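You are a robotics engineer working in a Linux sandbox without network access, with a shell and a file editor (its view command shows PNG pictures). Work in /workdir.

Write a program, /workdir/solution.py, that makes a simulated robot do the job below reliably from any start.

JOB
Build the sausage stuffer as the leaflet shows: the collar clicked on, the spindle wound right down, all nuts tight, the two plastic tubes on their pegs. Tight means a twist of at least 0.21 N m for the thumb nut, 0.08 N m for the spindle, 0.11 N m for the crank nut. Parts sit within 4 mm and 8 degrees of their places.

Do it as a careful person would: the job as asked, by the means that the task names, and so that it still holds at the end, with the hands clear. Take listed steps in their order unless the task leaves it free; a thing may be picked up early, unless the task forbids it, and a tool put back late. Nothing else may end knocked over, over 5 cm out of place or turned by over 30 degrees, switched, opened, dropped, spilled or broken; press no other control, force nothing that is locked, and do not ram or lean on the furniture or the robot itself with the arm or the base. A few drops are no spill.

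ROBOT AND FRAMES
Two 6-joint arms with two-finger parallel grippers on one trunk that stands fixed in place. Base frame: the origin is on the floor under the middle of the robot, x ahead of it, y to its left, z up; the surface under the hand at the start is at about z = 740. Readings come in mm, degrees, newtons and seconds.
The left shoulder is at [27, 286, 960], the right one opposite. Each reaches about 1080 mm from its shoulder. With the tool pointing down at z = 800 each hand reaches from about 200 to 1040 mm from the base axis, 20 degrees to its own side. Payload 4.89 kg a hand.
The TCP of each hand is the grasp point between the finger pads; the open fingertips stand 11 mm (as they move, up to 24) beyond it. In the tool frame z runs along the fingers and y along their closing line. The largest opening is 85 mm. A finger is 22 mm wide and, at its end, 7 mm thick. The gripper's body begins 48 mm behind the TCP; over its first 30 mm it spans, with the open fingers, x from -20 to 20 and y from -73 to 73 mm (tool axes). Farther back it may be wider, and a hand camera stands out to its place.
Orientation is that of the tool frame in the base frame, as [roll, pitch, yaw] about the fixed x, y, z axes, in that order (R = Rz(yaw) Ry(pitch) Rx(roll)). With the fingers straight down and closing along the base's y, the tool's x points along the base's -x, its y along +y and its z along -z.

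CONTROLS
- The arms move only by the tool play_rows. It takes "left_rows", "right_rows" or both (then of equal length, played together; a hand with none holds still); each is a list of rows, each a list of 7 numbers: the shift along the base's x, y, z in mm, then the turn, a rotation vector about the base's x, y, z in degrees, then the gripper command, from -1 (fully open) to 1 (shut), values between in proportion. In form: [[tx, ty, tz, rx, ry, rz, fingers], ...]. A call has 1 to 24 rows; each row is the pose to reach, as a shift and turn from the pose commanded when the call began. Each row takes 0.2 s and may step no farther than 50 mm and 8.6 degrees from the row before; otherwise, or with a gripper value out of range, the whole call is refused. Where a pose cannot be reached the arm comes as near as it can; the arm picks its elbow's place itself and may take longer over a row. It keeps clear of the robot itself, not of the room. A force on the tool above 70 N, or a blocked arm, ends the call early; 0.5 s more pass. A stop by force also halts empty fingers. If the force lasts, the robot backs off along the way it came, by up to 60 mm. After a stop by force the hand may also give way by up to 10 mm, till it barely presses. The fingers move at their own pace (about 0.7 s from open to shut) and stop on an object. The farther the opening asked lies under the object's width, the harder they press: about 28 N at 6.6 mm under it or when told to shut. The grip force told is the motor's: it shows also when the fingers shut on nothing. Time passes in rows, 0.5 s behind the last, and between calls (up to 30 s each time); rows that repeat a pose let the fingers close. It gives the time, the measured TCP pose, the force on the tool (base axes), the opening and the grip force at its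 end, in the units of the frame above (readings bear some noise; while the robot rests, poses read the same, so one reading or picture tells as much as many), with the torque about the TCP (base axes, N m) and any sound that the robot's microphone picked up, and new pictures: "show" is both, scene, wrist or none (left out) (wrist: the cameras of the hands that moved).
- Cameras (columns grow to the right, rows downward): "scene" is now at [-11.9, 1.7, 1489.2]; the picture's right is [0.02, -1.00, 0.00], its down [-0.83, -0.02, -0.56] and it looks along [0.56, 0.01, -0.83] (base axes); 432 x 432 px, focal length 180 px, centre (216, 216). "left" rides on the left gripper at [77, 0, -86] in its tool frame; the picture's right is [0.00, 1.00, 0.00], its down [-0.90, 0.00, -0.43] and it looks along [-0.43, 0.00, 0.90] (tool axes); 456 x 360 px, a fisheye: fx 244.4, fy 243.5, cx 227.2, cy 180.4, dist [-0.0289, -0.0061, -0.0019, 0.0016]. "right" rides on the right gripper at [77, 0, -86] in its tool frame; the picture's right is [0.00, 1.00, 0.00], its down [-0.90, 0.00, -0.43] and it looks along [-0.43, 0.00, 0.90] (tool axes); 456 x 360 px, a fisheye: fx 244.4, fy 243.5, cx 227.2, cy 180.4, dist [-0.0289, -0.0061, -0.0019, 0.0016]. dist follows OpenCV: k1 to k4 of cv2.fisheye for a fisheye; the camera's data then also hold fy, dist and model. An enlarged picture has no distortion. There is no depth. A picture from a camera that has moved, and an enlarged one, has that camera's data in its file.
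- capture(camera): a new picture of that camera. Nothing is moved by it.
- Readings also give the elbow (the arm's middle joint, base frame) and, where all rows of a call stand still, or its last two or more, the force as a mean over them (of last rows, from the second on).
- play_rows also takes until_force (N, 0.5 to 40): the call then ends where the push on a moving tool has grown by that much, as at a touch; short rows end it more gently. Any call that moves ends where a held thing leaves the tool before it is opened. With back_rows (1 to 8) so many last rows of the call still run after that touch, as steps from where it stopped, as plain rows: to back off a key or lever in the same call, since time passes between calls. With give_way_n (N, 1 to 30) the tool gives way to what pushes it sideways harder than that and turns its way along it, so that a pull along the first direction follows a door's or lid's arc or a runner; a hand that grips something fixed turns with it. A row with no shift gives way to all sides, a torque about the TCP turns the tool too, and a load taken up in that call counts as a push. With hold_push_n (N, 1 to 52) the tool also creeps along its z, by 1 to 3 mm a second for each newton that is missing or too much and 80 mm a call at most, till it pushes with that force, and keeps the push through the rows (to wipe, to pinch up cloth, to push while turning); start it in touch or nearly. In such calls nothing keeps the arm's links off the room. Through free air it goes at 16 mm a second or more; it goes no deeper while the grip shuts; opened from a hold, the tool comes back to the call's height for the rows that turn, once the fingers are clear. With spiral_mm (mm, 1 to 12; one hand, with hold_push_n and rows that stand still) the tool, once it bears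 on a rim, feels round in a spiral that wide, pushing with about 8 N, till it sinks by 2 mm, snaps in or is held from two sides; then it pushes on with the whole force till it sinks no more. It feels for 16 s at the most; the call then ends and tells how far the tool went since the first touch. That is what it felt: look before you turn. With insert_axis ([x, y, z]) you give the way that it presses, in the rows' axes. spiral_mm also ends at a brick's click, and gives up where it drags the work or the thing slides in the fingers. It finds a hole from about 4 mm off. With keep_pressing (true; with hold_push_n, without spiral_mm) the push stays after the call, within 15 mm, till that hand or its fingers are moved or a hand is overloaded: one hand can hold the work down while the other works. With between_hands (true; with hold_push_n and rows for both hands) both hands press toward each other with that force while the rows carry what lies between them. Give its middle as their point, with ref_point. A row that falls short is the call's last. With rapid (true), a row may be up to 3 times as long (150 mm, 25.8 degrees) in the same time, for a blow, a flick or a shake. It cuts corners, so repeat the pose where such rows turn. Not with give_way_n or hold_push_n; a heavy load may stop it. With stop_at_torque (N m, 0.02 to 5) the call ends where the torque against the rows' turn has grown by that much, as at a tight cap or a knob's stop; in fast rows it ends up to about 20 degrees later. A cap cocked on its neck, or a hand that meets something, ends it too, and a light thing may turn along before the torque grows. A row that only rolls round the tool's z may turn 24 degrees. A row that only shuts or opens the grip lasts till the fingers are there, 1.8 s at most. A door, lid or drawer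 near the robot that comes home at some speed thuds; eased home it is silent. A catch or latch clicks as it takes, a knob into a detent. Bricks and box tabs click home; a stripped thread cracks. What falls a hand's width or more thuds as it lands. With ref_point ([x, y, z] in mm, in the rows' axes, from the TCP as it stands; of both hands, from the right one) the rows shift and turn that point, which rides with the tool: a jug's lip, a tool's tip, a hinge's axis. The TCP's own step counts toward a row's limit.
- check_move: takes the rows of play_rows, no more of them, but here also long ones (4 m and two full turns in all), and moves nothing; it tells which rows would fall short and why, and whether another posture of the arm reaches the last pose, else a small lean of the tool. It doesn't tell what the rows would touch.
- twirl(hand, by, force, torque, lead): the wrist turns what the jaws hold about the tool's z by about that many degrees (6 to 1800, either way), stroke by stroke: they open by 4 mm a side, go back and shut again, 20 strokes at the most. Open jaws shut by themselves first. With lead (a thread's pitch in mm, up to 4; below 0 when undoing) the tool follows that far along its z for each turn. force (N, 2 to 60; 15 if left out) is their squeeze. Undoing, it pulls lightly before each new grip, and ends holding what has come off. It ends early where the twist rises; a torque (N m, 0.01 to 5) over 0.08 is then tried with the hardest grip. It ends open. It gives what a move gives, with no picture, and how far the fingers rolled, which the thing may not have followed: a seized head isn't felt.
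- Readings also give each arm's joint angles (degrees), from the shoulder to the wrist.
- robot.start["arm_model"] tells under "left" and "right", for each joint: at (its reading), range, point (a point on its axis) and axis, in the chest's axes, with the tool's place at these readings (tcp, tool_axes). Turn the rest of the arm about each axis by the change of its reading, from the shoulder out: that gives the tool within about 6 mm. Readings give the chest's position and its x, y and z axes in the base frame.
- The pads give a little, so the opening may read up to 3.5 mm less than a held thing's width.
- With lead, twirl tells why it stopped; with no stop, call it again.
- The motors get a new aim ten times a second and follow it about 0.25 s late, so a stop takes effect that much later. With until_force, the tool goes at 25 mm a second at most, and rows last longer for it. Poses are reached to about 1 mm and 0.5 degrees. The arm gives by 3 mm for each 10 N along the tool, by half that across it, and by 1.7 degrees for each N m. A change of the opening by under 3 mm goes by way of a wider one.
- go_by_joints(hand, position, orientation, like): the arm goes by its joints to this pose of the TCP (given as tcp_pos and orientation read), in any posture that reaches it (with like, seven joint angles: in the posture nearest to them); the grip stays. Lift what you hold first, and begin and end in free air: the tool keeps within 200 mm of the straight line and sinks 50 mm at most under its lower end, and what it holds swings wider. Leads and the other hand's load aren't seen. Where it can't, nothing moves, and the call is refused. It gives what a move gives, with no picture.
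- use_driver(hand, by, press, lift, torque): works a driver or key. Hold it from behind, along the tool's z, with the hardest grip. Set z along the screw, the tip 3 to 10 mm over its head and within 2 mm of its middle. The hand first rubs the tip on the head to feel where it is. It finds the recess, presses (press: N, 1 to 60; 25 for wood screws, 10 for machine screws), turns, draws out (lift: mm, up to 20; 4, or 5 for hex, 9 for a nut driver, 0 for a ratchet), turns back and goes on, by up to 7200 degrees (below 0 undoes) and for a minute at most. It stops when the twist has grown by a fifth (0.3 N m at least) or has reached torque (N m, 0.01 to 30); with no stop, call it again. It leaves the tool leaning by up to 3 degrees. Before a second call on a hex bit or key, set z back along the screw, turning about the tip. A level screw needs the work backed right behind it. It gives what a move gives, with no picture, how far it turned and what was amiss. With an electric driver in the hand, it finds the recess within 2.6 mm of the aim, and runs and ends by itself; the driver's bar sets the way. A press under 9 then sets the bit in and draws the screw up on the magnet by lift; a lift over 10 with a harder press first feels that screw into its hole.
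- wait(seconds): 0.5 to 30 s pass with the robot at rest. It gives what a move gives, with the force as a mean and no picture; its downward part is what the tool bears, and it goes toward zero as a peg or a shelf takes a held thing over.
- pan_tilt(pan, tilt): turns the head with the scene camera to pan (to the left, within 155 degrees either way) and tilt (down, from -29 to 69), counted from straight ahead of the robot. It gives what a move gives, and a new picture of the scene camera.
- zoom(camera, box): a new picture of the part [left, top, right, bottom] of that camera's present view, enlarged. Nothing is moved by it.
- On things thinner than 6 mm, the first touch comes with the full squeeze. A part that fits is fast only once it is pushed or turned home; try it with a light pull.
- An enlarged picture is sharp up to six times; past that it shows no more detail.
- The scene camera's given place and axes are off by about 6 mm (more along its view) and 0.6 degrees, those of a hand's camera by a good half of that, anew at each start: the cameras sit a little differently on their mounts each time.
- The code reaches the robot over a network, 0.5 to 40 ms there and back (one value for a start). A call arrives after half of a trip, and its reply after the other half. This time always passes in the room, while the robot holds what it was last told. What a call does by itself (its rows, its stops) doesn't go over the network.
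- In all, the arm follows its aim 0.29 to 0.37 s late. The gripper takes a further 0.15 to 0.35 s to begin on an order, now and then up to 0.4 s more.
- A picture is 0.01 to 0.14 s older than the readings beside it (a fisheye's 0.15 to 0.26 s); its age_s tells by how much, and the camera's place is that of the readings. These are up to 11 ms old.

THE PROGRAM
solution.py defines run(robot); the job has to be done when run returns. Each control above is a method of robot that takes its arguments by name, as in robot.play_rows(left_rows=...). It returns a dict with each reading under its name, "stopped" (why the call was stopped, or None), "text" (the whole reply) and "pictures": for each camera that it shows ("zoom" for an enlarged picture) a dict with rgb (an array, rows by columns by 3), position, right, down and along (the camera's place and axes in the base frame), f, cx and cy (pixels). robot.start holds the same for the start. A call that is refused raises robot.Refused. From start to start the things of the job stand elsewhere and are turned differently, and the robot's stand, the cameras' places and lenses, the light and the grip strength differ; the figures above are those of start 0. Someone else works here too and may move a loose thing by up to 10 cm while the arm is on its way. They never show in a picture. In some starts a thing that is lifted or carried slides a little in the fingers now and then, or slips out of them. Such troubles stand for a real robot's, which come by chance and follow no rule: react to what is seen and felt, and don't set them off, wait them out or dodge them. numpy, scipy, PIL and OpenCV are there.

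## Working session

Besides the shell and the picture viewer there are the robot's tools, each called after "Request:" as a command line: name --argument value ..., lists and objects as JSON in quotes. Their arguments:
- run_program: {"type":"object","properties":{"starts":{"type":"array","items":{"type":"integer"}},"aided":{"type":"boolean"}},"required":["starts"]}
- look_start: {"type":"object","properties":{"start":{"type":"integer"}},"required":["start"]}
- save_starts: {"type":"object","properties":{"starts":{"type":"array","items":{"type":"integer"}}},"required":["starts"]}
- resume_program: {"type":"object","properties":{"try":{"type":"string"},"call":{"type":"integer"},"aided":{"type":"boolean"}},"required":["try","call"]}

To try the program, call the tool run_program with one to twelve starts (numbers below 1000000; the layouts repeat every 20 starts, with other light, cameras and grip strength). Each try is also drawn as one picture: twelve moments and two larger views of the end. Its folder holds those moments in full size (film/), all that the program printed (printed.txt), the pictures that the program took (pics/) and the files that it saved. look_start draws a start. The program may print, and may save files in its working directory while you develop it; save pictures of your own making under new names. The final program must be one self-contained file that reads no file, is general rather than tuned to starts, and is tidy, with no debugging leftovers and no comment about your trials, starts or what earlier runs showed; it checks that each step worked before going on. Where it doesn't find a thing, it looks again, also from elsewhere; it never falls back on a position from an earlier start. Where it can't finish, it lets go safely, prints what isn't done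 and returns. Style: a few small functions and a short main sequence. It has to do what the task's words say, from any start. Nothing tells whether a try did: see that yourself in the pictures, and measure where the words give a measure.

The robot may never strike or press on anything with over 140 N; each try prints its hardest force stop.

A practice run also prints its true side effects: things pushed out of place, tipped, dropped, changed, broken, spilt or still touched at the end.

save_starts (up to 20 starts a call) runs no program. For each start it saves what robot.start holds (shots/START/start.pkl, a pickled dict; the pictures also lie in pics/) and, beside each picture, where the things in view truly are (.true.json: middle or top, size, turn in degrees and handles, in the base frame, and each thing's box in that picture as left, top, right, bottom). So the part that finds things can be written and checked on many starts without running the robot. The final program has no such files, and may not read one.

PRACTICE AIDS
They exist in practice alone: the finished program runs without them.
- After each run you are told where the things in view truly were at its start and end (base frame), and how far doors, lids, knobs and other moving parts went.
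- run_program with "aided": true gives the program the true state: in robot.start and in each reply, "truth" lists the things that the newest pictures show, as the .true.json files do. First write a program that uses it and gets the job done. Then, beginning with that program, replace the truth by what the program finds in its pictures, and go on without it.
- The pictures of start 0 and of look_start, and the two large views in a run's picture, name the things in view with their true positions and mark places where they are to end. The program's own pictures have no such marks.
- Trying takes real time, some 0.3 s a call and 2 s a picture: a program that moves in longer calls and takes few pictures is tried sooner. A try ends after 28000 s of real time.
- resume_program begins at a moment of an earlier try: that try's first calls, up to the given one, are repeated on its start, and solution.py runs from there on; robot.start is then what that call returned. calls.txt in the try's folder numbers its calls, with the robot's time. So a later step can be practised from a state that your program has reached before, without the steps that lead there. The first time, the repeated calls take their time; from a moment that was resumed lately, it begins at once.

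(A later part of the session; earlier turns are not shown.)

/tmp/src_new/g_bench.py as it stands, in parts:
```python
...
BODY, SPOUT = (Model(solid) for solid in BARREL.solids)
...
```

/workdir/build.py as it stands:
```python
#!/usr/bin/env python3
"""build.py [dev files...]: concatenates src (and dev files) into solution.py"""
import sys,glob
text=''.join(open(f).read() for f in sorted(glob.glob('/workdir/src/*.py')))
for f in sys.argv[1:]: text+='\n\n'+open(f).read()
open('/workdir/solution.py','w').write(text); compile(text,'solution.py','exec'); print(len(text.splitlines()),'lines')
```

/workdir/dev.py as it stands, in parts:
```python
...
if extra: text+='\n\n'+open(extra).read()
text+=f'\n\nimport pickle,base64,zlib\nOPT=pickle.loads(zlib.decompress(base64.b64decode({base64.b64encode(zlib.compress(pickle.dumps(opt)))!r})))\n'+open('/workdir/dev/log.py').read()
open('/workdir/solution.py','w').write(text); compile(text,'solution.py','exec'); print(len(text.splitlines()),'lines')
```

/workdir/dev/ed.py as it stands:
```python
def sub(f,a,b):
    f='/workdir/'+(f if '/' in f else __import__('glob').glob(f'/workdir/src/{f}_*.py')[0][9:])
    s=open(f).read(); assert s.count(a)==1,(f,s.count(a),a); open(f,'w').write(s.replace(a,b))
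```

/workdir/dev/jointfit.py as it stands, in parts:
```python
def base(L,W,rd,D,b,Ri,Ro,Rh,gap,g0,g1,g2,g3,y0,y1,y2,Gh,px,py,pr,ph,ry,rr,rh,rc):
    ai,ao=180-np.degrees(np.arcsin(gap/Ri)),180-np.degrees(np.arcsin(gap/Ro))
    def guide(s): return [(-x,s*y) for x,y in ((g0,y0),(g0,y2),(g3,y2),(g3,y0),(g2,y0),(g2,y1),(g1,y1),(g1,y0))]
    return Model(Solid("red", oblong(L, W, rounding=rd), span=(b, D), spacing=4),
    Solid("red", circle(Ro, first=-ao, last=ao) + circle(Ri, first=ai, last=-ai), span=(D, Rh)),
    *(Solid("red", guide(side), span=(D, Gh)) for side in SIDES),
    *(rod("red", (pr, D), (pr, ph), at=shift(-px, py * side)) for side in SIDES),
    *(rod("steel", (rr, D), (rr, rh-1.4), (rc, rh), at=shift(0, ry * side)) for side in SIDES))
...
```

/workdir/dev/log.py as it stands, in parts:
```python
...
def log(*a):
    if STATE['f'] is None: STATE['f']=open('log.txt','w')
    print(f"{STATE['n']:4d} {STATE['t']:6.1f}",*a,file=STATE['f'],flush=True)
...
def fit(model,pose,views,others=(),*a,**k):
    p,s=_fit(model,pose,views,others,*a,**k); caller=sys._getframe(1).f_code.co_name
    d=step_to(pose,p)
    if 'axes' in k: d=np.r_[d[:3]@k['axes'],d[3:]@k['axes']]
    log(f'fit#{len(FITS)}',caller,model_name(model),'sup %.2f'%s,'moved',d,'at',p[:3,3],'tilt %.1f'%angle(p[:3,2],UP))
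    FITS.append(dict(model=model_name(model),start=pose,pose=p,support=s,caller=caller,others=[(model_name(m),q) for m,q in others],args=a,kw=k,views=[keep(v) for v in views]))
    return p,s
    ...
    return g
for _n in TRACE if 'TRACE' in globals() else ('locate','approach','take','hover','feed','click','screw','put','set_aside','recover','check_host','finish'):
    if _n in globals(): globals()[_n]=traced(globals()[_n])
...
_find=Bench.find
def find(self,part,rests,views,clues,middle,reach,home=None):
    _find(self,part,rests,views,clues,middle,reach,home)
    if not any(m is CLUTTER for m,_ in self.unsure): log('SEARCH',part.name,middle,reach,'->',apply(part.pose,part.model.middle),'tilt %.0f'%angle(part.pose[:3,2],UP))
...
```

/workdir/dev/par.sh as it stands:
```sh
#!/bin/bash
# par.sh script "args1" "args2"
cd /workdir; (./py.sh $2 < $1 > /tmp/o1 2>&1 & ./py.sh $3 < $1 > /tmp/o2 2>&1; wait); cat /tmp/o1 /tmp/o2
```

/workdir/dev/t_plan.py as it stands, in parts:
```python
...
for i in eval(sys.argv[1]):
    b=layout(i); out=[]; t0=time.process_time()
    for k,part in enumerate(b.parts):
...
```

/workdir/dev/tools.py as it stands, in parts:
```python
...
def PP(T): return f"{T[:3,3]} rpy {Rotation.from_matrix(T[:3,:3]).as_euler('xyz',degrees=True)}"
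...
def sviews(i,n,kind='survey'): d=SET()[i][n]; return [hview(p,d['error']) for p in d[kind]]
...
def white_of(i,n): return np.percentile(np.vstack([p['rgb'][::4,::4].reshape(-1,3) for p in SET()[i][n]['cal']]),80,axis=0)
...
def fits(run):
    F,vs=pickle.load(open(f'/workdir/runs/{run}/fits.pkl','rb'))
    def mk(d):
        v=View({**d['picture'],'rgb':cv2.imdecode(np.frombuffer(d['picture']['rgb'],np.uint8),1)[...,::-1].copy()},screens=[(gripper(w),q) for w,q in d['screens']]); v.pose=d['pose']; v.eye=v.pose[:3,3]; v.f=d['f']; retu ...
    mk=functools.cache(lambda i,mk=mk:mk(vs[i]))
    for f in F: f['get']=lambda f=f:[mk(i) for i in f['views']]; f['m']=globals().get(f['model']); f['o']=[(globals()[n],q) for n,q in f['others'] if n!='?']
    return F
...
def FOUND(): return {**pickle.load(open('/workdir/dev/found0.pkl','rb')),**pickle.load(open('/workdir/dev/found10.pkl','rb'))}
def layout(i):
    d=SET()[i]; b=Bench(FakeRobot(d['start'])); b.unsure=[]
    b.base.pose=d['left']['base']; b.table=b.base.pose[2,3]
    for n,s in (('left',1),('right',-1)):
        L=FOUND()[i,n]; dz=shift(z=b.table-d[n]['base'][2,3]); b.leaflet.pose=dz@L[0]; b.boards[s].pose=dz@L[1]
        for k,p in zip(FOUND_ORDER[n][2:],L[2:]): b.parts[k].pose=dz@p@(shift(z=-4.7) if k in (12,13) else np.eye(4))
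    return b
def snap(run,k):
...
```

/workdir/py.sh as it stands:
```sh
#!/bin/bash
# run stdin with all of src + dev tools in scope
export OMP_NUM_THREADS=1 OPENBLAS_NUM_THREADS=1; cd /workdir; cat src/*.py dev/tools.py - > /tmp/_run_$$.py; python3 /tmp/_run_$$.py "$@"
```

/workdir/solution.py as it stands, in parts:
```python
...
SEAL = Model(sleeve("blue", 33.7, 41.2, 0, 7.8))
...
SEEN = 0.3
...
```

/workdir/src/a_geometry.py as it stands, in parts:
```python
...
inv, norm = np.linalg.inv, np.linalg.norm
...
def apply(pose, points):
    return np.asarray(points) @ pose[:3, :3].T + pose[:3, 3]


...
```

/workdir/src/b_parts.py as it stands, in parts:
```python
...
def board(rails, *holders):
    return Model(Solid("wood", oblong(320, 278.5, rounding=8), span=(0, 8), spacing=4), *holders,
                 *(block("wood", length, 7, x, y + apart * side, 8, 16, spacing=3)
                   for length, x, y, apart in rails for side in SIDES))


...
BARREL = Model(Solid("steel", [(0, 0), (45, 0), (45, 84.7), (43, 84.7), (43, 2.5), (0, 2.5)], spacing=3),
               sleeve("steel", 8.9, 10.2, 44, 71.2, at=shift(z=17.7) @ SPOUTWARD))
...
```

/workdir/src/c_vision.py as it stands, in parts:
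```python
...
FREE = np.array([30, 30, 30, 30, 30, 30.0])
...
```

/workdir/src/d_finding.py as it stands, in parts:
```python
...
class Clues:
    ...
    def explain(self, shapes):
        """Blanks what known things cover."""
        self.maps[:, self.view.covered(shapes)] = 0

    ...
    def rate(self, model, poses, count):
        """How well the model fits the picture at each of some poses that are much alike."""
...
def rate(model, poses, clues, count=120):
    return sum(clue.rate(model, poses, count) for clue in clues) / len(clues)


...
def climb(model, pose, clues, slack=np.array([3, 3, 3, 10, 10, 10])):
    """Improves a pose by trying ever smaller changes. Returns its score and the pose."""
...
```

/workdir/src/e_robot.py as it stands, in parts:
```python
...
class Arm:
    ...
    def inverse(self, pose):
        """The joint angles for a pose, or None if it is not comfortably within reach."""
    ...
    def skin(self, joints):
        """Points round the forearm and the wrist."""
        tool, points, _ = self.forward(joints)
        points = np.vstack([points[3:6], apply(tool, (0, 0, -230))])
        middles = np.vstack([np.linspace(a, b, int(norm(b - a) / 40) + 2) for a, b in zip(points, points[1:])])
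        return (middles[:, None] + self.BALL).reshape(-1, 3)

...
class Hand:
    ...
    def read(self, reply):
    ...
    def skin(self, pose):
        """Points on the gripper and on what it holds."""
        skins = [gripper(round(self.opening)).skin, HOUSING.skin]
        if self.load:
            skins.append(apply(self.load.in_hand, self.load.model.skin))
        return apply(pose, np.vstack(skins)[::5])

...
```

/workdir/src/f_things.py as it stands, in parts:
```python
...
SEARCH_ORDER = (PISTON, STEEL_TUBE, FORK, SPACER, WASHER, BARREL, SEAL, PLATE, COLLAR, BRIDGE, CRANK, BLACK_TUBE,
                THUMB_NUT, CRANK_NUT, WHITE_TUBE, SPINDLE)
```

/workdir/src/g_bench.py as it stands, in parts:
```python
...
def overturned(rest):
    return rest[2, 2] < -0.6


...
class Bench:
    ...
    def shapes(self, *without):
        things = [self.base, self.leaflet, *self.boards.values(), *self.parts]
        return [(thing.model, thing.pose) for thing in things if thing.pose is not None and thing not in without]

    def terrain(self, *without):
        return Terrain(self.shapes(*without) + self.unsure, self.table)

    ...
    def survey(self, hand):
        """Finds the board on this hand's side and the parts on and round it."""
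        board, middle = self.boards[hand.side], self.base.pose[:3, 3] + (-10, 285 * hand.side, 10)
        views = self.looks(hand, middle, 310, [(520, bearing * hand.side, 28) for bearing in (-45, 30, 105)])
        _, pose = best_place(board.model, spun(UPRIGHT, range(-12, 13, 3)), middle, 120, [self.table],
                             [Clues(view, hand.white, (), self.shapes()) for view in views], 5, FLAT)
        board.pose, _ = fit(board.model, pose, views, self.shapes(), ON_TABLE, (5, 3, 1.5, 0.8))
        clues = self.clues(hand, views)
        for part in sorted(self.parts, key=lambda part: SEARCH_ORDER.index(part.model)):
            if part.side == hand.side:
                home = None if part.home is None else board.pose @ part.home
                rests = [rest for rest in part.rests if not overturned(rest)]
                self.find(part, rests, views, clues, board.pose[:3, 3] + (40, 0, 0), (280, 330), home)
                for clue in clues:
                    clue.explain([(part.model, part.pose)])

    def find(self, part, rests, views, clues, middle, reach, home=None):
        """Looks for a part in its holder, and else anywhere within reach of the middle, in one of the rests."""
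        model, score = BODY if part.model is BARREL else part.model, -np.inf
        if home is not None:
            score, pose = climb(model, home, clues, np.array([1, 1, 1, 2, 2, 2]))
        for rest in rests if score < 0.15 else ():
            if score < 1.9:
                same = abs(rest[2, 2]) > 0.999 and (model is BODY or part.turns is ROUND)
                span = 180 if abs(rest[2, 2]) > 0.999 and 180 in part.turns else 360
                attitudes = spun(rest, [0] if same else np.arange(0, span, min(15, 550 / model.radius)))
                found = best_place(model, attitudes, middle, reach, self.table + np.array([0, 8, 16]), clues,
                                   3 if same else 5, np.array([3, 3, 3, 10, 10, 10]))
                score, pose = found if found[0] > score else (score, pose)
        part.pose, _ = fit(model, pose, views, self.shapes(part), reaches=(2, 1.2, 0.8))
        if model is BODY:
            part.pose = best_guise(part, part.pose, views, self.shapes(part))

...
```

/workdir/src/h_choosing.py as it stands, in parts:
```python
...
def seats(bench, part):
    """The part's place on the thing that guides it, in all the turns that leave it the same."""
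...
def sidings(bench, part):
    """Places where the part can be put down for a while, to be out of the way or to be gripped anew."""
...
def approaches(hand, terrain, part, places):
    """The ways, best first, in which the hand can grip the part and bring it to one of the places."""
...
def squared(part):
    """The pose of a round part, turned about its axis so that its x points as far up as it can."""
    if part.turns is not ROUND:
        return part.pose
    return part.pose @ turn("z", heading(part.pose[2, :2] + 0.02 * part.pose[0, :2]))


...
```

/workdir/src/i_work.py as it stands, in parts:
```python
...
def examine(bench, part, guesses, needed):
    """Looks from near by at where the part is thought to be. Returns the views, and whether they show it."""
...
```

```bash
cd /workdir && cat > dev/t_survey.py <<'EOF'
def run_survey(b,side,vs,board):
    hand=b.hands[side]; clues=b.clues(hand,vs); res={}
    for p in b.parts:
        if p.side==side: p.pose=None
    clues=b.clues(hand,vs)
    for part in sorted(b.parts,key=lambda p:SEARCH_ORDER.index(p.model)):
        if part.side==side:
            home=None if part.home is None else board@part.home
            b.find(part,[r for r in part.rests if not overturned(r)],vs,clues,board[:3,3]+(40,0,0),(280,330),home)
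            for c in clues: c.explain([(part.model,part.pose)])
            res[part]=fit(part.model,part.pose,vs,b.shapes(part),FREE/1000,(.8,))[1]
    return res
for i in eval(sys.argv[1]):
    out=[]; t=time.process_time()
    b=layout(i) if i<20 else snap(f'025_start{i}',0); old={p:p.pose for p in b.parts}
    for p in b.parts: p.pose=None
    for n,side in (('left',1),('right',-1)):
        if i<20: vs=sviews(i,n); b.hands[side].white=white_of(i,n); board=FOUND()[i,n][1]
        else: f=next(f for f in fits(f'025_start{i}') if f['caller']=='survey' and f['m'] is b.boards[side].model); vs=f['get'](); board=f['pose']
        for p,s in run_survey(b,side,vs,board).items():
            d=min(norm(apply(p.pose,p.model.middle)-apply(old[q],p.model.middle)) for q in b.parts if q.model is p.model)
            if d>6 or s<.33: out.append(f'{p.name} d{d:.0f} s{s:.2f}')
    print(i,'%.0fs'%(time.process_time()-t),' | '.join(out),flush=True); fits.cache_clear()
EOF
dev/par.sh dev/t_survey.py "[*range(10),200,207,208,209,210]" "[*range(10,20),211,212,213,214,218]"
```

```text
0 39s 
1 28s 
2 29s 
3 27s 
4 29s steel tube d7 s0.34
5 29s 
6 32s 
7 31s 
8 33s 
9 36s 
200 35s 
207 52s spacer d102 s0.36
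208 30s steel tube d2 s0.32
209 39s 
210 39s 
10 43s 
11 36s 
12 29s 
13 30s 
14 30s 
15 35s 
16 29s 
17 29s 
18 49s 
19 43s 
211 39s 
212 29s 
213 50s 
214 40s 
218 45s steel tube d0 s0.30 | spacer d40 s0.55 | white tube d156 s0.53
```

```bash
cd /workdir && ./py.sh <<'EOF'
for i in (207,211,218):
    b=snap(f'025_start{i}',0); side=-1; old={p:p.pose for p in b.parts}
    f=next(f for f in fits(f'025_start{i}') if f['caller']=='survey' and f['m'] is b.boards[side].model); vs=f['get'](); board=f['pose']
    for p in b.parts:
        if p.side==side: p.pose=None
    clues=b.clues(b.hands[side],vs)
    for p in b.parts[7:9]:
        home=board@p.home
        sc,pose=climb(p.model,home,clues,np.array([1,1,1,2,2,2])); print(i,round(sc,2),[round(float(c.rate(p.model,pose[None],120)[0]),2) for c in clues],pose[:3,3],old[p][:3,3], fit(p.model,home,vs,b.shapes(p),reaches=(2,1.2,.8))[1])
        p.pose=pose
        for c in clues: c.explain([(p.model,pose)])
EOF
```

```text
207 0.36 [-0.06, -0.14, 1.27] [ 658.85 -149.26  745.8 ] [ 658.93 -150.26  747.14] 0.6691130666097754
207 0.1 [-0.21, -0.06, 0.56] [ 657.65 -204.72  745.26] [ 658.87 -205.27  747.39] 0.6193950685378408
211 0.16 [-0.12, -0.1, 0.69] [ 758.96 -348.15  747.63] [ 759.96 -348.77  746.93] 0.6758532460936527
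211 0.22 [-0.16, 0.62, 0.18] [ 761.69 -402.86  746.24] [ 759.79 -404.13  746.95] 0.6099369231472498
218 0.45 [-0.04, -0.04, 1.43] [ 750.   -298.36  746.86] [ 749.64 -299.54  747.2 ] 0.6298120700366922
218 0.12 [-0.2, -0.24, 0.81] [ 749.42 -353.82  746.21] [ 742.33 -405.1   746.98] 0.5528182291746582
```

```bash
cd /workdir && python3 - <<'EOF'
import sys; sys.path.insert(0,'dev')
from ed import sub
sub('g','''                home = None if part.home is None else board.pose @ part.home
                rests = [rest for rest in part.rests if not overturned(rest)]
                self.find(part, rests, views, clues, board.pose[:3, 3] + (40, 0, 0), (280, 330), home)
''','''                if not self.at_home(part, views):
                    rests = [rest for rest in part.rests if not overturned(rest)]
                    self.find(part, rests, views, clues, board.pose[:3, 3] + (40, 0, 0), (280, 330))
''')
sub('g','''    def find(self, part, rests, views, clues, middle, reach, home=None):
        """Looks for a part in its holder, and else anywhere within reach of the middle, in one of the rests."""
        model, score = BODY if part.model is BARREL else part.model, -np.inf
        if home is not None:
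            score, pose = climb(model, home, clues, np.array([1, 1, 1, 2, 2, 2]))
        for rest in rests if score < 0.15 else ():
''','''    def at_home(self, part, views):
        """Whether the part has a holder on its board and is seen in it."""
        if part.home is None:
            return False
        part.pose, support = fit(part.model, self.boards[part.side].pose @ part.home, views, self.shapes(part),
                                 FREE / 100, (2, 1.2, 0.8))
        return support > 0.25

    def find(self, part, rests, views, clues, middle, reach):
        """Looks for a part anywhere within reach of the middle, in one of the rests."""
        model, score = BODY if part.model is BARREL else part.model, -np.inf
        for rest in rests:
''')
s=open('dev/log.py').read().replace('middle,reach,home=None)','middle,reach)').replace('middle,reach,home)','middle,reach)'); open('dev/log.py','w').write(s)
s=open('dev/t_survey.py').read().replace("            home=None if part.home is None else board@part.home\n            b.find(","            b.boards[side].pose=board\n            if not b.at_home(part,vs): b.find(").replace(",(280,330),home)",",(280,330))").replace('s<.33','s<.36'); open('dev/t_survey.py','w').write(s)
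EOF
dev/par.sh dev/t_survey.py "[*range(10),200,207,208,209,210]" "[*range(10,20),211,212,213,214,218]" | awk 'NF>2'
```

```text
7 34s steel tube d4 s0.35
17 28s steel tube d5 s0.32
213 35s steel tube d5 s0.30
218 41s steel tube d7 s0.31 | spacer d40 s0.55 | white tube d156 s0.53
```

```bash
cd /workdir && sed -i 's/b=layout(i); out=\[\]/b=layout(i); b.fence(b.boards[-1].pose,575,430); out=[]/' dev/t_plan.py && dev/par.sh dev/t_plan.py "range(0,10)" "range(10,20)"
```

```text
0 cpu 8 4:seal g6.0 lean7>15 room12>12 ASIDE10 1s; 13:thumb nut g6.0 lean10>15 room8>12 ASIDE12 1s; 17:white tube NOGRIP
1 cpu 5 
2 cpu 12 4:seal g6.0 lean19>15 room12>12 ASIDE10 2s; 12:thumb nut g6.0 lean7>15 room12>12 ASIDE12 1s; 13:thumb nut g7.0 lean5>45 room12>12 ASIDE12 2s; 16:crank nut g6.0 lean13>15 room12>12 ASIDE12 1s
3 cpu 5 
4 cpu 6 1:crank g0.0 lean1>0 room12>12 ASIDE14 0s; 12:thumb nut g6.0 lean10>15 room12>12 ASIDE13 1s; 15:crank OTHER g0.0 lean0>0 room12>8  0s
5 cpu 6 16:crank nut g7.0 lean6>15 room12>12 ASIDE10 1s
6 cpu 8 4:seal g6.0 lean7>15 room12>12 ASIDE10 1s; 16:crank nut g7.0 lean15>15 room12>12 ASIDE12 1s
7 cpu 8 6:collar g7.0 lean14>30 room12>12 ASIDE10 2s; 9:bridge g6.0 lean1>0 room12>12  1s
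8 cpu 15 15:crank g9.0 lean19>30 room12>12 ASIDE14 10s; 15:crank OTHER g0.0 lean0>0 room12>8  0s
9 cpu 13 16:crank nut g6.0 lean1>30 room12>12 ASIDE11 1s; 18:black tube g11.5 lean29>75 room12>1  8s
10 cpu 14 18:black tube g8.5 lean26>75 room12>8  10s
11 cpu 12 1:thumb nut g0.0 lean4>0 room12>12 ASIDE11 0s; 18:black tube g6.0 lean21>75 room12>12  8s
12 cpu 16 17:white tube g7.0 lean39>60 room12>12  10s
13 cpu 15 4:seal g7.0 lean4>15 room8>12 ASIDE10 2s; 15:crank g3.5 lean3>0 room1>8  0s; 16:crank nut g7.0 lean10>30 room8>12 ASIDE12 2s; 18:black tube g7.0 lean23>75 room12>8  6s
14 cpu 16 15:crank g10.0 lean44>45 room5>12 ASIDE13 11s
15 cpu 4 
16 cpu 8 6:collar g9.0 lean8>15 room8>12 ASIDE10 3s
17 cpu 10 4:seal g7.0 lean16>30 room12>12 ASIDE11 4s
18 cpu 24 15:crank g14.5 lean28>60 room12>12 ASIDE11 8s; 18:black tube g11.5 lean9>90 room12>12  10s
19 cpu 7 16:crank nut g6.0 lean11>15 room12>12 ASIDE12 2s
```

```bash
cd /workdir && awk '/===== 17/{p=1} /===== 18/{p=0} p' runs/025_start200/log.txt | grep -E "grip cost|place |done|measure|TROUBLE|check " | cut -c12-150 | head -12; ./py.sh <<'EOF'
def blocked(T):
    w=apply(T,(0,0,-250)); return w[0]<335 and 290<abs(w[1])<530 and T[2,3]<800
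b=layout(0)
for p in b.parts[:17]: p.pose=seats(b,p)[0].pose; p.placed=True
p=b.parts[17]; p.pose=squared(p); print(PP(p.pose),p.pose[:3,2],b.boards[-1].pose[:3,3])
for fence in (0,1):
    if fence: b.fence(b.boards[-1].pose,575,430)
    for s in (-1,1):
        h=b.hands[s]
        for n,((T,g),c) in enumerate(approaches(h,b.terrain(p),p,seats(b,p)+sidings(b,p))):
            if n<3 or not blocked(T):
                j=h.arm.inverse(T); print(fence,s,n,round(c,1),g.cost,T[:3,3],T[:3,2],blocked(T),h.arm.skin(j)[:,1].min().round())
                if not blocked(T): break
EOF
```

```text
 fit#233 measure WHITE_TUBE sup 0.51 moved [ 1.6  0.1  1.5 -1.9  5.2 -0.9] at [ 618.9 -340.   757.4] tilt 97.0
 TROUBLE approach there is no room to grip it
 fit#234 measure BLACK_TUBE sup 0.61 moved [ 0.2 -2.3  0.6 -1.2  0.1  0.2] at [ 675.9 -355.   740. ] tilt 0.1
 grip cost 0.0 lean 0 open 24 back 35 room 12 right
 place [532.9 218.7 746.5] ASIDE 13 lean 0 misfit 0.9 0.2
 fit#238 measure WHITE_TUBE sup 0.64 moved [ 0.2 -0.2 -0.3 -0.1  0.1  0.9] at [ 619.1 -340.2  757. ] tilt 97.1
 grip cost 7.0 lean 40 open 29 back 35 room 8 right
 place [378.8  40.4 755.4] final lean 60 misfit 0.5 0.5
 fit#270 measure WHITE_TUBE sup 0.43 moved [-0.9  0.1  0.8  0.   0.  -0.3] at [377.9  40.4 756.1] tilt 0.0
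 fit#271 measure WHITE_TUBE sup 0.43 moved [-0.8  0.1 -3.2  0.   0.  -0.5] at [377.9  40.4 756.1] tilt 0.0
 fit#272 measure WHITE_TUBE sup 0.43 moved [-0.8  0.1 -7.2  0.  -0.  -0.7] at [378.   40.4 756.2] tilt 0.0
 fit#273 measure WHITE_TUBE sup 0.43 moved [-0.9  0.1  0.8  0.   0.  -0.3] at [377.9  40.4 756.1] tilt 0.0
[ 616.97 -339.1   756.02] rpy [-174.48  -87.71    5.58] [ 0.98  0.19 -0.04] [ 434.41 -302.34  739.02]
```

```bash
cd /workdir && cat > dev/x_waggle.py <<'EOF'
_is_seated=is_seated; _forced=[]
def is_seated(bench,part):
    r=_is_seated(bench,part)
    if part.model is SEAL and r and not _forced and int(bench.base.pose[0,3])%2:
        _forced.append(1); log('FORCED waggle'); return False
    return r
EOF
sed -i "s/('locate','approach'/('bed_down','locate','approach'/" dev/log.py && python3 dev.py extra=dev/x_waggle.py && python3 -m pyflakes solution.py 2>/dev/null | head; python3 build.py >/dev/null; python3 -m pyflakes solution.py | head; python3 dev.py extra=dev/x_waggle.py; sed -n '/^def near_seat/,/^def in_view/p;/^def advance/,/^def install/p' src/i_work.py
```

```text
1906 lines
1906 lines
def near_seat(bench, part, pose):
    """Guesses at the pose of a part that was last seen at or above its place; none if it was seen elsewhere."""
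    seat = min(seats(bench, part), key=lambda place: angle(place.pose[:3, 0], pose[:3, 0]))
    if seat.misfit(pose)[0] < 30 and -5 < seat.height(pose) < (np.inf if part.pose is None else seat.entry):
        return [seat.above(height) for height in np.unique([0, 4, 8, seat.drop])]
    return []


def examine(bench, part, guesses, needed):
    """Looks from near by at where the part is thought to be. Returns the views, and whether they show it."""
    part.pose, middle = guesses[0], apply(guesses[0], part.model.middle)
    sunk = part.model in IN_BARREL and near_seat(bench, part, part.pose)
    hand = bench.use(bench.side_of(middle, part.side))
    hand.asked = max(hand.asked, 40)
    views = bench.look_around(hand, middle, part.model.radius + 18, *((18, (-60, 60)) if sunk else (32,)))
    return views, bool(views) and bench.measure(hand, part, views, guesses, needed)


def locate(bench, part):
    """Measures the part, and searches for it if it is not where it was. Returns the views that show it."""
    known = [] if part.pose is None else [part.pose]
    part.last_seen = [*known, part.last_seen][0]
    likely = near_seat(bench, part, part.last_seen) + known
    inside = near_seat(bench, part, seats(bench, part)[0].pose)
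    needed, part.doubted = CLEAR if part.doubted else SEEN, False
    for guesses in filter(None, itertools.chain([likely], bench.search(part, part.last_seen), [inside])):
        views, seen = examine(bench, part, guesses, needed)
        bench.unsure = [] if seen else [*bench.unsure, (part.model, guesses[0])]
        if seen:
            return views
    part.pose = None
    raise Trouble("it is nowhere to be seen")


def in_view(thing, view, others):
def advance(bench, part):
    """Takes the part one move nearer to its place, unless it is seen to sit there already."""
    if not bench.holder():
        wanted = part
        for lost in (other for other in bench.parts if other.pose is None and other is not part):
            locate(bench, lost)
        try:
            for wanted in in_the_way(bench, part):
                set_aside(bench, wanted)
            wanted, part.placed = part, part.model is SEAL and bed_down(bench, part)
            if not part.placed:
                views = locate(bench, part)
                part.placed = is_seated(bench, part) and part.fast
            if part.placed:
                return
            take(bench, part, views, seats(bench, part) + sidings(bench, part))
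        except Crowded:
            make_room(bench, wanted)
            return
    load = bench.holder().load
    its_turn = load.placed or (load is part and part.tries < 2)
    put(bench, bench.holder(), (seats(bench, load) if its_turn else []) + sidings(bench, load))


def install(bench, part):
python3.13: No module named pyflakes
```

```bash
cd /workdir && python3 - <<'EOF'
import sys; sys.path.insert(0,'dev')
from ed import sub
sub('i','''    needed, part.doubted = CLEAR if part.doubted else SEEN, False
''','''    doubted, part.doubted = part.doubted, False
''')
sub('i','''        views, seen = examine(bench, part, guesses, needed)
        bench.unsure''','''        same_spot = norm((guesses[0] - part.last_seen)[:3, 3]) < 25
        views, seen = examine(bench, part, guesses, CLEAR if doubted and same_spot else SEEN)
        bench.unsure''')
EOF
python3 dev.py extra=dev/x_waggle.py && python3 - <<'EOF'
import ast,builtins,symtable
src=open('/workdir/solution.py').read(); top=symtable.symtable(src,'s','exec'); G={s.get_name() for s in top.get_symbols() if s.is_assigned() or s.is_imported() or s.is_namespace()}
def walk(t):
    for s in t.get_symbols():
        if s.is_global() and s.is_referenced() and s.get_name() not in G and not hasattr(builtins,s.get_name()): print('UNDEFINED',t.get_name(),s.get_name())
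    for c in t.get_children(): walk(c)
walk(top)
EOF
```

```text
1907 lines
UNDEFINED top TRACE
```

Request:
run_program --starts '[200,208,209,210,213,218,202,204,216,217]'

```text
start 200: the program ran to its end; ended at 1848 s after 776 calls; force stops 0; side effects: none; picture: runs/026_start200/film.png
truly, at the start (base frame, mm): stuffer base middle [439.0, -39.0, 825.0], turned -96.0 degrees; stuffer barrel middle [532.0, 164.0, 790.0], turned -88.0 degrees; steel tube middle [343.0, 129.0, 766.0], turned -88.0 degrees; locking fork middle [453.0, 152.0, 777.0], turned -88.0 degrees; piston middle [541.0, 314.0, 794.0], turned -88.0 degrees; piston seal middle [303.0, 346.0, 757.0], turned -139.0 degrees; seal plate middle [425.0, 296.0, 765.0], turned -78.0 degrees; stuffer bridge middle [530.0, -369.0, 757.0], turned -95.0 degrees; spacer middle [560.0, -200.0, 810.0], turned -90.0 degrees; washer middle [415.0, -200.0, 757.0], turned -90.0 degrees; white tube middle [660.0, -332.0, 752.0], turned -100.0 degrees; spacer middle [560.0, -255.0, 810.0], turned -90.0 degrees; washer middle [415.0, -255.0, 757.0], turned -90.0 degrees; black tube middle [676.0, -355.0, 782.0], turned 170.0 degrees; crank middle [443.0, -352.0, 775.0], turned -117.0 degrees; stem collar middle [295.0, 246.0, 755.0], turned -55.0 degrees
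truly, at the end (base frame, mm): stuffer base middle [439.0, -39.0, 825.0], turned -96.0 degrees; stuffer barrel middle [425.0, -39.0, 798.0], turned -95.0 degrees; steel tube middle [346.0, -31.0, 773.0], turned -95.0 degrees; locking fork middle [382.0, -34.0, 785.0], turned -96.0 degrees; piston middle [438.0, -40.0, 806.0], turned 161.0 degrees; piston seal middle [439.0, -40.0, 772.0], turned -151.0 degrees; seal plate middle [438.0, -40.0, 786.0], turned 153.0 degrees; stuffer bridge middle [439.0, -39.0, 890.0], turned 84.0 degrees; spacer middle [446.0, 34.0, 818.0], turned -96.0 degrees; washer middle [447.0, 34.0, 894.0], turned -119.0 degrees; white tube middle [379.0, 40.0, 798.0], turned -41.0 degrees; spacer middle [431.0, -114.0, 818.0], turned -95.0 degrees; washer middle [431.0, -113.0, 894.0], turned -72.0 degrees; black tube middle [363.0, -105.0, 798.0], turned -126.0 degrees; crank middle [420.0, -59.0, 951.0], turned -133.0 degrees; stem collar middle [438.0, -40.0, 802.0], turned -30.0 degrees
Trouble with the washer: the fingers missed it.
t 1848 cpu 186 rss 270

start 208: the program ran to its end; ended at 1866 s after 751 calls; force stops 0; side effects: none; picture: runs/026_start208/film.png
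truly, at the start (base frame, mm): stuffer base middle [530.0, 20.0, 825.0], turned -90.0 degrees; stuffer barrel middle [340.0, 12.0, 782.0], turned -44.0 degrees; steel tube middle [391.0, 206.0, 766.0], turned -91.0 degrees; locking fork middle [503.0, 224.0, 777.0], turned -91.0 degrees; piston middle [597.0, 383.0, 794.0], turned -91.0 degrees; piston seal middle [355.0, 367.0, 756.0], turned -170.0 degrees; seal plate middle [493.0, 385.0, 765.0], turned -91.0 degrees; stuffer bridge middle [539.0, -187.0, 765.0], turned -103.0 degrees; spacer middle [610.0, -150.0, 810.0], turned -90.0 degrees; washer middle [465.0, -150.0, 757.0], turned -90.0 degrees; white tube middle [610.0, -290.0, 790.0], turned -90.0 degrees; spacer middle [610.0, -205.0, 810.0], turned -90.0 degrees; washer middle [465.0, -205.0, 757.0], turned -90.0 degrees; black tube middle [654.0, -476.0, 782.0], turned -2.0 degrees; crank middle [305.0, -371.0, 768.0], turned 68.0 degrees; stem collar middle [474.0, 286.0, 755.0], turned 76.0 degrees
truly, at the end (base frame, mm): stuffer base middle [530.0, 20.0, 825.0], turned -90.0 degrees; stuffer barrel middle [516.0, 20.0, 798.0], turned -89.0 degrees; steel tube middle [435.0, 18.0, 773.0], turned -89.0 degrees; locking fork middle [471.0, 20.0, 785.0], turned -90.0 degrees; piston middle [527.0, 20.0, 806.0], turned 22.0 degrees; piston seal middle [528.0, 21.0, 772.0], turned 167.0 degrees; seal plate middle [527.0, 20.0, 786.0], turned 127.0 degrees; stuffer bridge middle [530.0, 20.0, 890.0], turned -90.0 degrees; spacer middle [530.0, 94.0, 818.0], turned -112.0 degrees; washer middle [530.0, 95.0, 894.0], turned -112.0 degrees; white tube middle [462.0, 94.0, 798.0], turned -103.0 degrees; spacer middle [529.0, -54.0, 818.0], turned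 -113.0 degrees; washer middle [529.0, -53.0, 894.0], turned -117.0 degrees; black tube middle [462.0, -53.0, 798.0], turned -3.0 degrees; crank middle [546.0, -3.0, 951.0], turned -55.0 degrees; stem collar middle [527.0, 20.0, 802.0], turned 96.0 degrees
t 1866 cpu 186 rss 262

start 209: the program ran to its end; ended at 2031 s after 851 calls; force stops 0; side effects: none; picture: runs/026_start209/film.png
truly, at the start (base frame, mm): stuffer base middle [560.0, -17.0, 825.0], turned -94.0 degrees; stuffer barrel middle [626.0, 179.0, 790.0], turned -88.0 degrees; steel tube middle [438.0, 141.0, 766.0], turned -88.0 degrees; locking fork middle [548.0, 165.0, 777.0], turned -88.0 degrees; piston middle [633.0, 329.0, 794.0], turned -88.0 degrees; piston seal middle [404.0, 415.0, 749.0], turned 128.0 degrees; seal plate middle [523.0, 341.0, 764.0], turned 8.0 degrees; stuffer bridge middle [584.0, -232.0, 765.0], turned 95.0 degrees; spacer middle [660.0, -200.0, 810.0], turned -90.0 degrees; washer middle [515.0, -200.0, 757.0], turned -90.0 degrees; white tube middle [628.0, -412.0, 790.0], turned -164.0 degrees; spacer middle [660.0, -255.0, 810.0], turned -90.0 degrees; washer middle [515.0, -255.0, 757.0], turned -90.0 degrees; black tube middle [724.0, -495.0, 751.0], turned 39.0 degrees; crank middle [759.0, -342.0, 763.0], turned 109.0 degrees; stem collar middle [391.0, 238.0, 755.0], turned -75.0 degrees
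truly, at the end (base frame, mm): stuffer base middle [560.0, -17.0, 825.0], turned -94.0 degrees; stuffer barrel middle [547.0, -17.0, 798.0], turned -94.0 degrees; steel tube middle [467.0, -11.0, 773.0], turned -91.0 degrees; locking fork middle [503.0, -13.0, 785.0], turned -94.0 degrees; piston middle [559.0, -18.0, 806.0], turned -133.0 degrees; piston seal middle [559.0, -18.0, 772.0], turned -21.0 degrees; seal plate middle [559.0, -18.0, 786.0], turned -57.0 degrees; stuffer bridge middle [560.0, -18.0, 890.0], turned 86.0 degrees; spacer middle [566.0, 56.0, 818.0], turned -87.0 degrees; washer middle [566.0, 56.0, 894.0], turned -110.0 degrees; white tube middle [497.0, 60.0, 798.0], turned -157.0 degrees; spacer middle [555.0, -92.0, 818.0], turned -28.0 degrees; washer middle [555.0, -92.0, 894.0], turned -84.0 degrees; black tube middle [488.0, -85.0, 798.0], turned -81.0 degrees; crank middle [539.0, -35.0, 951.0], turned -142.0 degrees; stem collar middle [559.0, -18.0, 802.0], turned 173.0 degrees
Trouble with the steel tube: it has been moved.
Trouble with the washer: the fingers missed it.
t 2031 cpu 192 rss 328

start 210: the program ran to its end; ended at 1888 s after 748 calls; force stops 0; side effects: none; picture: runs/026_start210/film.png
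truly, at the start (base frame, mm): stuffer base middle [554.0, -96.0, 825.0], turned -92.0 degrees; stuffer barrel middle [634.0, 120.0, 790.0], turned -90.0 degrees; steel tube middle [444.0, 90.0, 766.0], turned -90.0 degrees; locking fork middle [555.0, 110.0, 777.0], turned -90.0 degrees; piston middle [647.0, 270.0, 794.0], turned -90.0 degrees; piston seal middle [391.0, 355.0, 749.0], turned -154.0 degrees; seal plate middle [543.0, 270.0, 765.0], turned -90.0 degrees; stuffer bridge middle [585.0, -320.0, 765.0], turned -90.0 degrees; spacer middle [660.0, -250.0, 810.0], turned -90.0 degrees; washer middle [515.0, -250.0, 757.0], turned -90.0 degrees; white tube middle [672.0, -359.0, 790.0], turned -139.0 degrees; spacer middle [660.0, -305.0, 810.0], turned -90.0 degrees; washer middle [515.0, -305.0, 757.0], turned -90.0 degrees; black tube middle [673.0, -556.0, 751.0], turned -4.0 degrees; crank middle [478.0, -477.0, 771.0], turned 170.0 degrees; stem collar middle [346.0, 146.0, 747.0], turned -173.0 degrees
truly, at the end (base frame, mm): stuffer base middle [554.0, -96.0, 825.0], turned -92.0 degrees; stuffer barrel middle [541.0, -96.0, 798.0], turned -92.0 degrees; steel tube middle [461.0, -94.0, 773.0], turned -92.0 degrees; locking fork middle [497.0, -93.0, 785.0], turned -92.0 degrees; piston middle [554.0, -98.0, 806.0], turned -152.0 degrees; piston seal middle [554.0, -97.0, 772.0], turned 38.0 degrees; seal plate middle [555.0, -99.0, 786.0], turned -128.0 degrees; stuffer bridge middle [554.0, -96.0, 890.0], turned 88.0 degrees; spacer middle [557.0, -22.0, 818.0], turned -114.0 degrees; washer middle [558.0, -23.0, 894.0], turned -114.0 degrees; white tube middle [490.0, -21.0, 798.0], turned -141.0 degrees; spacer middle [551.0, -170.0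, 818.0], turned -93.0 degrees; washer middle [552.0, -170.0, 894.0], turned -57.0 degrees; black tube middle [483.0, -166.0, 798.0], turned -130.0 degrees; crank middle [547.0, -122.0, 951.0], turned -107.0 degrees; stem collar middle [554.0, -98.0, 802.0], turned 130.0 degrees
t 1888 cpu 183 rss 326

start 213: the program ran to its end; ended at 1936 s after 805 calls; force stops 0; side effects: none; picture: runs/026_start213/film.png
truly, at the start (base frame, mm): stuffer base middle [500.0, -34.0, 825.0], turned -90.0 degrees; stuffer barrel middle [561.0, 154.0, 790.0], turned -93.0 degrees; steel tube middle [370.0, 136.0, 766.0], turned -93.0 degrees; locking fork middle [481.0, 149.0, 777.0], turned -93.0 degrees; piston middle [583.0, 303.0, 794.0], turned -93.0 degrees; piston seal middle [332.0, 343.0, 755.0], turned 33.0 degrees; seal plate middle [466.0, 403.0, 754.0], turned 38.0 degrees; stuffer bridge middle [535.0, -270.0, 765.0], turned -90.0 degrees; spacer middle [610.0, -200.0, 810.0], turned -90.0 degrees; washer middle [465.0, -200.0, 757.0], turned -90.0 degrees; white tube middle [601.0, -314.0, 790.0], turned -171.0 degrees; spacer middle [610.0, -255.0, 810.0], turned -90.0 degrees; washer middle [465.0, -255.0, 757.0], turned -90.0 degrees; black tube middle [511.0, -510.0, 751.0], turned -172.0 degrees; crank middle [673.0, -415.0, 763.0], turned 68.0 degrees; stem collar middle [421.0, 199.0, 755.0], turned -45.0 degrees
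truly, at the end (base frame, mm): stuffer base middle [500.0, -34.0, 825.0], turned -90.0 degrees; stuffer barrel middle [487.0, -35.0, 798.0], turned -88.0 degrees; steel tube middle [406.0, -37.0, 773.0], turned -89.0 degrees; locking fork middle [442.0, -35.0, 785.0], turned -90.0 degrees; piston middle [500.0, -36.0, 806.0], turned -180.0 degrees; piston seal middle [500.0, -35.0, 772.0], turned 37.0 degrees; seal plate middle [500.0, -37.0, 786.0], turned -100.0 degrees; stuffer bridge middle [500.0, -34.0, 890.0], turned -90.0 degrees; spacer middle [499.0, 40.0, 818.0], turned 33.0 degrees; washer middle [500.0, 40.0, 894.0], turned -113.0 degrees; white tube middle [433.0, 40.0, 798.0], turned 117.0 degrees; spacer middle [499.0, -108.0, 818.0], turned -134.0 degrees; washer middle [499.0, -108.0, 894.0], turned -93.0 degrees; black tube middle [432.0, -107.0, 798.0], turned -96.0 degrees; crank middle [508.0, -60.0, 951.0], turned -72.0 degrees; stem collar middle [500.0, -36.0, 802.0], turned -148.0 degrees
Trouble with the seal: the fingers missed it.
Trouble with the crank nut: it has swung in the fingers.
Trouble with the black tube: it has slipped out of the fingers.
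t 1936 cpu 208 rss 320

start 218: the program ran to its end; ended at 1170 s after 658 calls; force stops 0; side effects: none; picture: runs/026_start218/film.png
truly, at the start (base frame, mm): stuffer base middle [670.0, -138.0, 825.0], turned -89.0 degrees; stuffer barrel middle [718.0, 66.0, 790.0], turned -91.0 degrees; steel tube middle [528.0, 40.0, 766.0], turned -91.0 degrees; locking fork middle [639.0, 58.0, 777.0], turned -91.0 degrees; piston middle [734.0, 216.0, 794.0], turned -91.0 degrees; piston seal middle [491.0, 243.0, 756.0], turned 16.0 degrees; seal plate middle [628.0, 295.0, 755.0], turned -12.0 degrees; stuffer bridge middle [676.0, -370.0, 765.0], turned -89.0 degrees; spacer middle [749.0, -298.0, 810.0], turned -89.0 degrees; washer middle [604.0, -301.0, 757.0], turned -89.0 degrees; white tube middle [752.0, -403.0, 790.0], turned -164.0 degrees; spacer middle [750.0, -353.0, 810.0], turned -89.0 degrees; washer middle [605.0, -356.0, 757.0], turned -89.0 degrees; black tube middle [762.0, -609.0, 751.0], turned 22.0 degrees; crank middle [600.0, -399.0, 760.0], turned -20.0 degrees; stem collar middle [510.0, 145.0, 755.0], turned 62.0 degrees
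truly, at the end (base frame, mm): stuffer base middle [670.0, -138.0, 825.0], turned -89.0 degrees; stuffer barrel middle [658.0, -138.0, 798.0], turned -89.0 degrees; steel tube middle [577.0, -140.0, 773.0], turned -89.0 degrees; locking fork middle [613.0, -139.0, 785.0], turned -89.0 degrees; piston middle [672.0, -136.0, 806.0], turned -144.0 degrees; piston seal middle [671.0, -136.0, 772.0], turned -138.0 degrees; seal plate middle [672.0, -136.0, 786.0], turned 169.0 degrees; stuffer bridge middle [671.0, -138.0, 890.0], turned 91.0 degrees; spacer middle [669.0, -64.0, 818.0], turned -8.0 degrees; washer middle [670.0, -63.0, 894.0], turned -84.0 degrees; white tube middle [753.0, -404.0, 790.0], turned -164.0 degrees; spacer middle [671.0, -212.0, 818.0], turned -154.0 degrees; washer middle [671.0, -212.0, 894.0], turned -74.0 degrees; black tube middle [762.0, -609.0, 751.0], turned 22.0 degrees; crank middle [601.0, -400.0, 760.0], turned -20.0 degrees; stem collar middle [672.0, -136.0, 802.0], turned 82.0 degrees
Trouble with the washer: the fingers missed it.
Trouble with the washer: the fingers missed it.
Trouble with the washer: the fingers missed it.
Trouble with the washer: the fingers missed it.
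Trouble with the washer: the fingers missed it.
Not done: washer, thumb nut, thumb nut, spindle, crank, crank nut, white tube, black tube
t 1170 cpu 160 rss 256

start 202: the program ran to its end; ended at 1814 s after 777 calls; force stops 0; side effects: none; picture: runs/026_start202/film.png
truly, at the start (base frame, mm): stuffer base middle [501.0, -27.0, 825.0], turned -89.0 degrees; stuffer barrel middle [584.0, 170.0, 790.0], turned -90.0 degrees; steel tube middle [394.0, 140.0, 766.0], turned -90.0 degrees; locking fork middle [505.0, 160.0, 777.0], turned -90.0 degrees; piston middle [597.0, 320.0, 794.0], turned -90.0 degrees; piston seal middle [323.0, 316.0, 755.0], turned 103.0 degrees; seal plate middle [493.0, 320.0, 765.0], turned -90.0 degrees; stuffer bridge middle [535.0, -270.0, 765.0], turned -90.0 degrees; spacer middle [610.0, -200.0, 810.0], turned -90.0 degrees; washer middle [465.0, -200.0, 757.0], turned -90.0 degrees; white tube middle [582.0, -392.0, 790.0], turned 9.0 degrees; spacer middle [610.0, -255.0, 810.0], turned -90.0 degrees; washer middle [465.0, -255.0, 757.0], turned -90.0 degrees; black tube middle [644.0, -420.0, 790.0], turned -46.0 degrees; crank middle [547.0, -468.0, 765.0], turned -9.0 degrees; stem collar middle [483.0, 247.0, 755.0], turned -50.0 degrees
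truly, at the end (base frame, mm): stuffer base middle [501.0, -27.0, 825.0], turned -89.0 degrees; stuffer barrel middle [488.0, -28.0, 798.0], turned -88.0 degrees; steel tube middle [407.0, -31.0, 773.0], turned -88.0 degrees; locking fork middle [443.0, -29.0, 785.0], turned -89.0 degrees; piston middle [501.0, -28.0, 806.0], turned -133.0 degrees; seal plate middle [502.0, -27.0, 786.0], turned -152.0 degrees; stuffer bridge middle [500.0, -27.0, 890.0], turned -89.0 degrees; spacer middle [500.0, 47.0, 818.0], turned -42.0 degrees; washer middle [500.0, 47.0, 894.0], turned -83.0 degrees; white tube middle [432.0, 45.0, 798.0], turned -48.0 degrees; spacer middle [503.0, -101.0, 818.0], turned -149.0 degrees; washer middle [503.0, -101.0, 894.0], turned -78.0 degrees; black tube middle [435.0, -102.0, 798.0], turned 12.0 degrees; crank middle [502.0, -55.0, 951.0], turned -87.0 degrees; stem collar middle [501.0, -28.0, 802.0], turned -58.0 degrees; thumb nut middle [502.0, -101.0, 903.0], turned -150.0 degrees
Trouble with the crank nut: the right hand fell short of its aim.
t 1814 cpu 174 rss 268

start 204: the program ran to its end; ended at 1916 s after 777 calls; force stops 0; side effects: none; picture: runs/026_start204/film.png
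truly, at the start (base frame, mm): stuffer base middle [530.0, -130.0, 825.0], turned -90.0 degrees; stuffer barrel middle [584.0, 67.0, 790.0], turned -90.0 degrees; steel tube middle [395.0, 37.0, 766.0], turned -90.0 degrees; locking fork middle [505.0, 57.0, 777.0], turned -90.0 degrees; piston middle [597.0, 217.0, 794.0], turned -90.0 degrees; piston seal middle [357.0, 146.0, 757.0], turned -171.0 degrees; seal plate middle [493.0, 217.0, 765.0], turned -90.0 degrees; stuffer bridge middle [431.0, -351.0, 757.0], turned -91.0 degrees; spacer middle [610.0, -300.0, 810.0], turned -90.0 degrees; washer middle [465.0, -300.0, 757.0], turned -90.0 degrees; white tube middle [610.0, -440.0, 790.0], turned -90.0 degrees; spacer middle [610.0, -355.0, 810.0], turned -90.0 degrees; washer middle [465.0, -355.0, 757.0], turned -90.0 degrees; black tube middle [643.0, -498.0, 790.0], turned 39.0 degrees; crank middle [381.0, -117.0, 763.0], turned 15.0 degrees; stem collar middle [296.0, 35.0, 747.0], turned 83.0 degrees
truly, at the end (base frame, mm): stuffer base middle [530.0, -130.0, 825.0], turned -90.0 degrees; stuffer barrel middle [517.0, -130.0, 798.0], turned -88.0 degrees; steel tube middle [436.0, -133.0, 773.0], turned -88.0 degrees; locking fork middle [472.0, -131.0, 785.0], turned -90.0 degrees; piston middle [530.0, -129.0, 806.0], turned 165.0 degrees; piston seal middle [530.0, -129.0, 772.0], turned -174.0 degrees; seal plate middle [530.0, -129.0, 786.0], turned -126.0 degrees; stuffer bridge middle [530.0, -129.0, 890.0], turned 90.0 degrees; spacer middle [530.0, -56.0, 818.0], turned -34.0 degrees; washer middle [530.0, -56.0, 894.0], turned -34.0 degrees; white tube middle [462.0, -57.0, 798.0], turned -104.0 degrees; spacer middle [530.0, -203.0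, 818.0], turned -112.0 degrees; washer middle [530.0, -204.0, 894.0], turned -99.0 degrees; black tube middle [462.0, -203.0, 798.0], turned 11.0 degrees; crank middle [514.0, -152.0, 951.0], turned -126.0 degrees; stem collar middle [530.0, -129.0, 802.0], turned 33.0 degrees
t 1916 cpu 175 rss 262

start 216: the program ran to its end; ended at 1832 s after 730 calls; force stops 0; side effects: none; picture: runs/026_start216/film.png
truly, at the start (base frame, mm): stuffer base middle [515.0, -66.0, 825.0], turned -85.0 degrees; stuffer barrel middle [582.0, 129.0, 790.0], turned -90.0 degrees; steel tube middle [393.0, 99.0, 766.0], turned -90.0 degrees; locking fork middle [504.0, 119.0, 777.0], turned -90.0 degrees; piston middle [595.0, 279.0, 794.0], turned -90.0 degrees; piston seal middle [346.0, 363.0, 750.0], turned -84.0 degrees; seal plate middle [491.0, 279.0, 765.0], turned -90.0 degrees; stuffer bridge middle [696.0, -452.0, 749.0], turned -111.0 degrees; spacer middle [610.0, -250.0, 810.0], turned -90.0 degrees; washer middle [465.0, -250.0, 757.0], turned -90.0 degrees; white tube middle [593.0, -368.0, 790.0], turned 21.0 degrees; spacer middle [610.0, -305.0, 810.0], turned -90.0 degrees; washer middle [465.0, -305.0, 757.0], turned -90.0 degrees; black tube middle [554.0, -562.0, 782.0], turned -40.0 degrees; crank middle [422.0, -522.0, 763.0], turned 158.0 degrees; stem collar middle [376.0, 269.0, 755.0], turned -98.0 degrees
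truly, at the end (base frame, mm): stuffer base middle [515.0, -66.0, 825.0], turned -85.0 degrees; stuffer barrel middle [502.0, -67.0, 798.0], turned -82.0 degrees; steel tube middle [421.0, -77.0, 773.0], turned -82.0 degrees; locking fork middle [457.0, -72.0, 785.0], turned -85.0 degrees; piston middle [515.0, -64.0, 806.0], turned -6.0 degrees; piston seal middle [515.0, -64.0, 772.0], turned -114.0 degrees; seal plate middle [515.0, -63.0, 786.0], turned 103.0 degrees; stuffer bridge middle [515.0, -65.0, 890.0], turned -86.0 degrees; spacer middle [509.0, 8.0, 818.0], turned -38.0 degrees; washer middle [509.0, 8.0, 894.0], turned -84.0 degrees; white tube middle [442.0, 1.0, 798.0], turned -18.0 degrees; spacer middle [521.0, -139.0, 818.0], turned -66.0 degrees; washer middle [521.0, -140.0, 894.0], turned -87.0 degrees; black tube middle [454.0, -144.0, 798.0], turned 31.0 degrees; crank middle [515.0, -93.0, 951.0], turned -90.0 degrees; stem collar middle [515.0, -64.0, 802.0], turned 144.0 degrees
t 1832 cpu 151 rss 264

start 217: the program ran to its end; ended at 1836 s after 761 calls; force stops 0; side effects: none; picture: runs/026_start217/film.png
truly, at the start (base frame, mm): stuffer base middle [522.0, 31.0, 825.0], turned -88.0 degrees; stuffer barrel middle [584.0, 220.0, 790.0], turned -90.0 degrees; steel tube middle [394.0, 190.0, 766.0], turned -90.0 degrees; locking fork middle [505.0, 210.0, 777.0], turned -90.0 degrees; piston middle [597.0, 370.0, 794.0], turned -90.0 degrees; piston seal middle [323.0, 382.0, 754.0], turned 31.0 degrees; seal plate middle [493.0, 370.0, 765.0], turned -90.0 degrees; stuffer bridge middle [535.0, -196.0, 765.0], turned 96.0 degrees; spacer middle [610.0, -150.0, 810.0], turned -90.0 degrees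; washer middle [465.0, -150.0, 757.0], turned -90.0 degrees; white tube middle [635.0, -327.0, 790.0], turned -46.0 degrees; spacer middle [610.0, -205.0, 810.0], turned -90.0 degrees; washer middle [465.0, -205.0, 757.0], turned -90.0 degrees; black tube middle [488.0, -478.0, 782.0], turned -36.0 degrees; crank middle [344.0, -341.0, 771.0], turned -86.0 degrees; stem collar middle [364.0, 287.0, 755.0], turned 63.0 degrees
truly, at the end (base frame, mm): stuffer base middle [522.0, 31.0, 825.0], turned -88.0 degrees; stuffer barrel middle [509.0, 30.0, 798.0], turned -86.0 degrees; steel tube middle [428.0, 25.0, 773.0], turned -87.0 degrees; locking fork middle [463.0, 28.0, 785.0], turned -88.0 degrees; piston middle [521.0, 31.0, 806.0], turned 173.0 degrees; piston seal middle [522.0, 31.0, 772.0], turned -76.0 degrees; seal plate middle [521.0, 30.0, 786.0], turned -139.0 degrees; stuffer bridge middle [521.0, 31.0, 890.0], turned 92.0 degrees; spacer middle [519.0, 105.0, 818.0], turned -88.0 degrees; washer middle [519.0, 105.0, 894.0], turned -111.0 degrees; white tube middle [452.0, 102.0, 798.0], turned -15.0 degrees; spacer middle [524.0, -44.0, 818.0], turned -23.0 degrees; washer middle [525.0, -43.0, 894.0], turned -109.0 degrees; black tube middle [457.0, -44.0, 798.0], turned 65.0 degrees; crank middle [535.0, 7.0, 951.0], turned -61.0 degrees; stem collar middle [521.0, 31.0, 802.0], turned 58.0 degrees
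t 1836 cpu 178 rss 262
```

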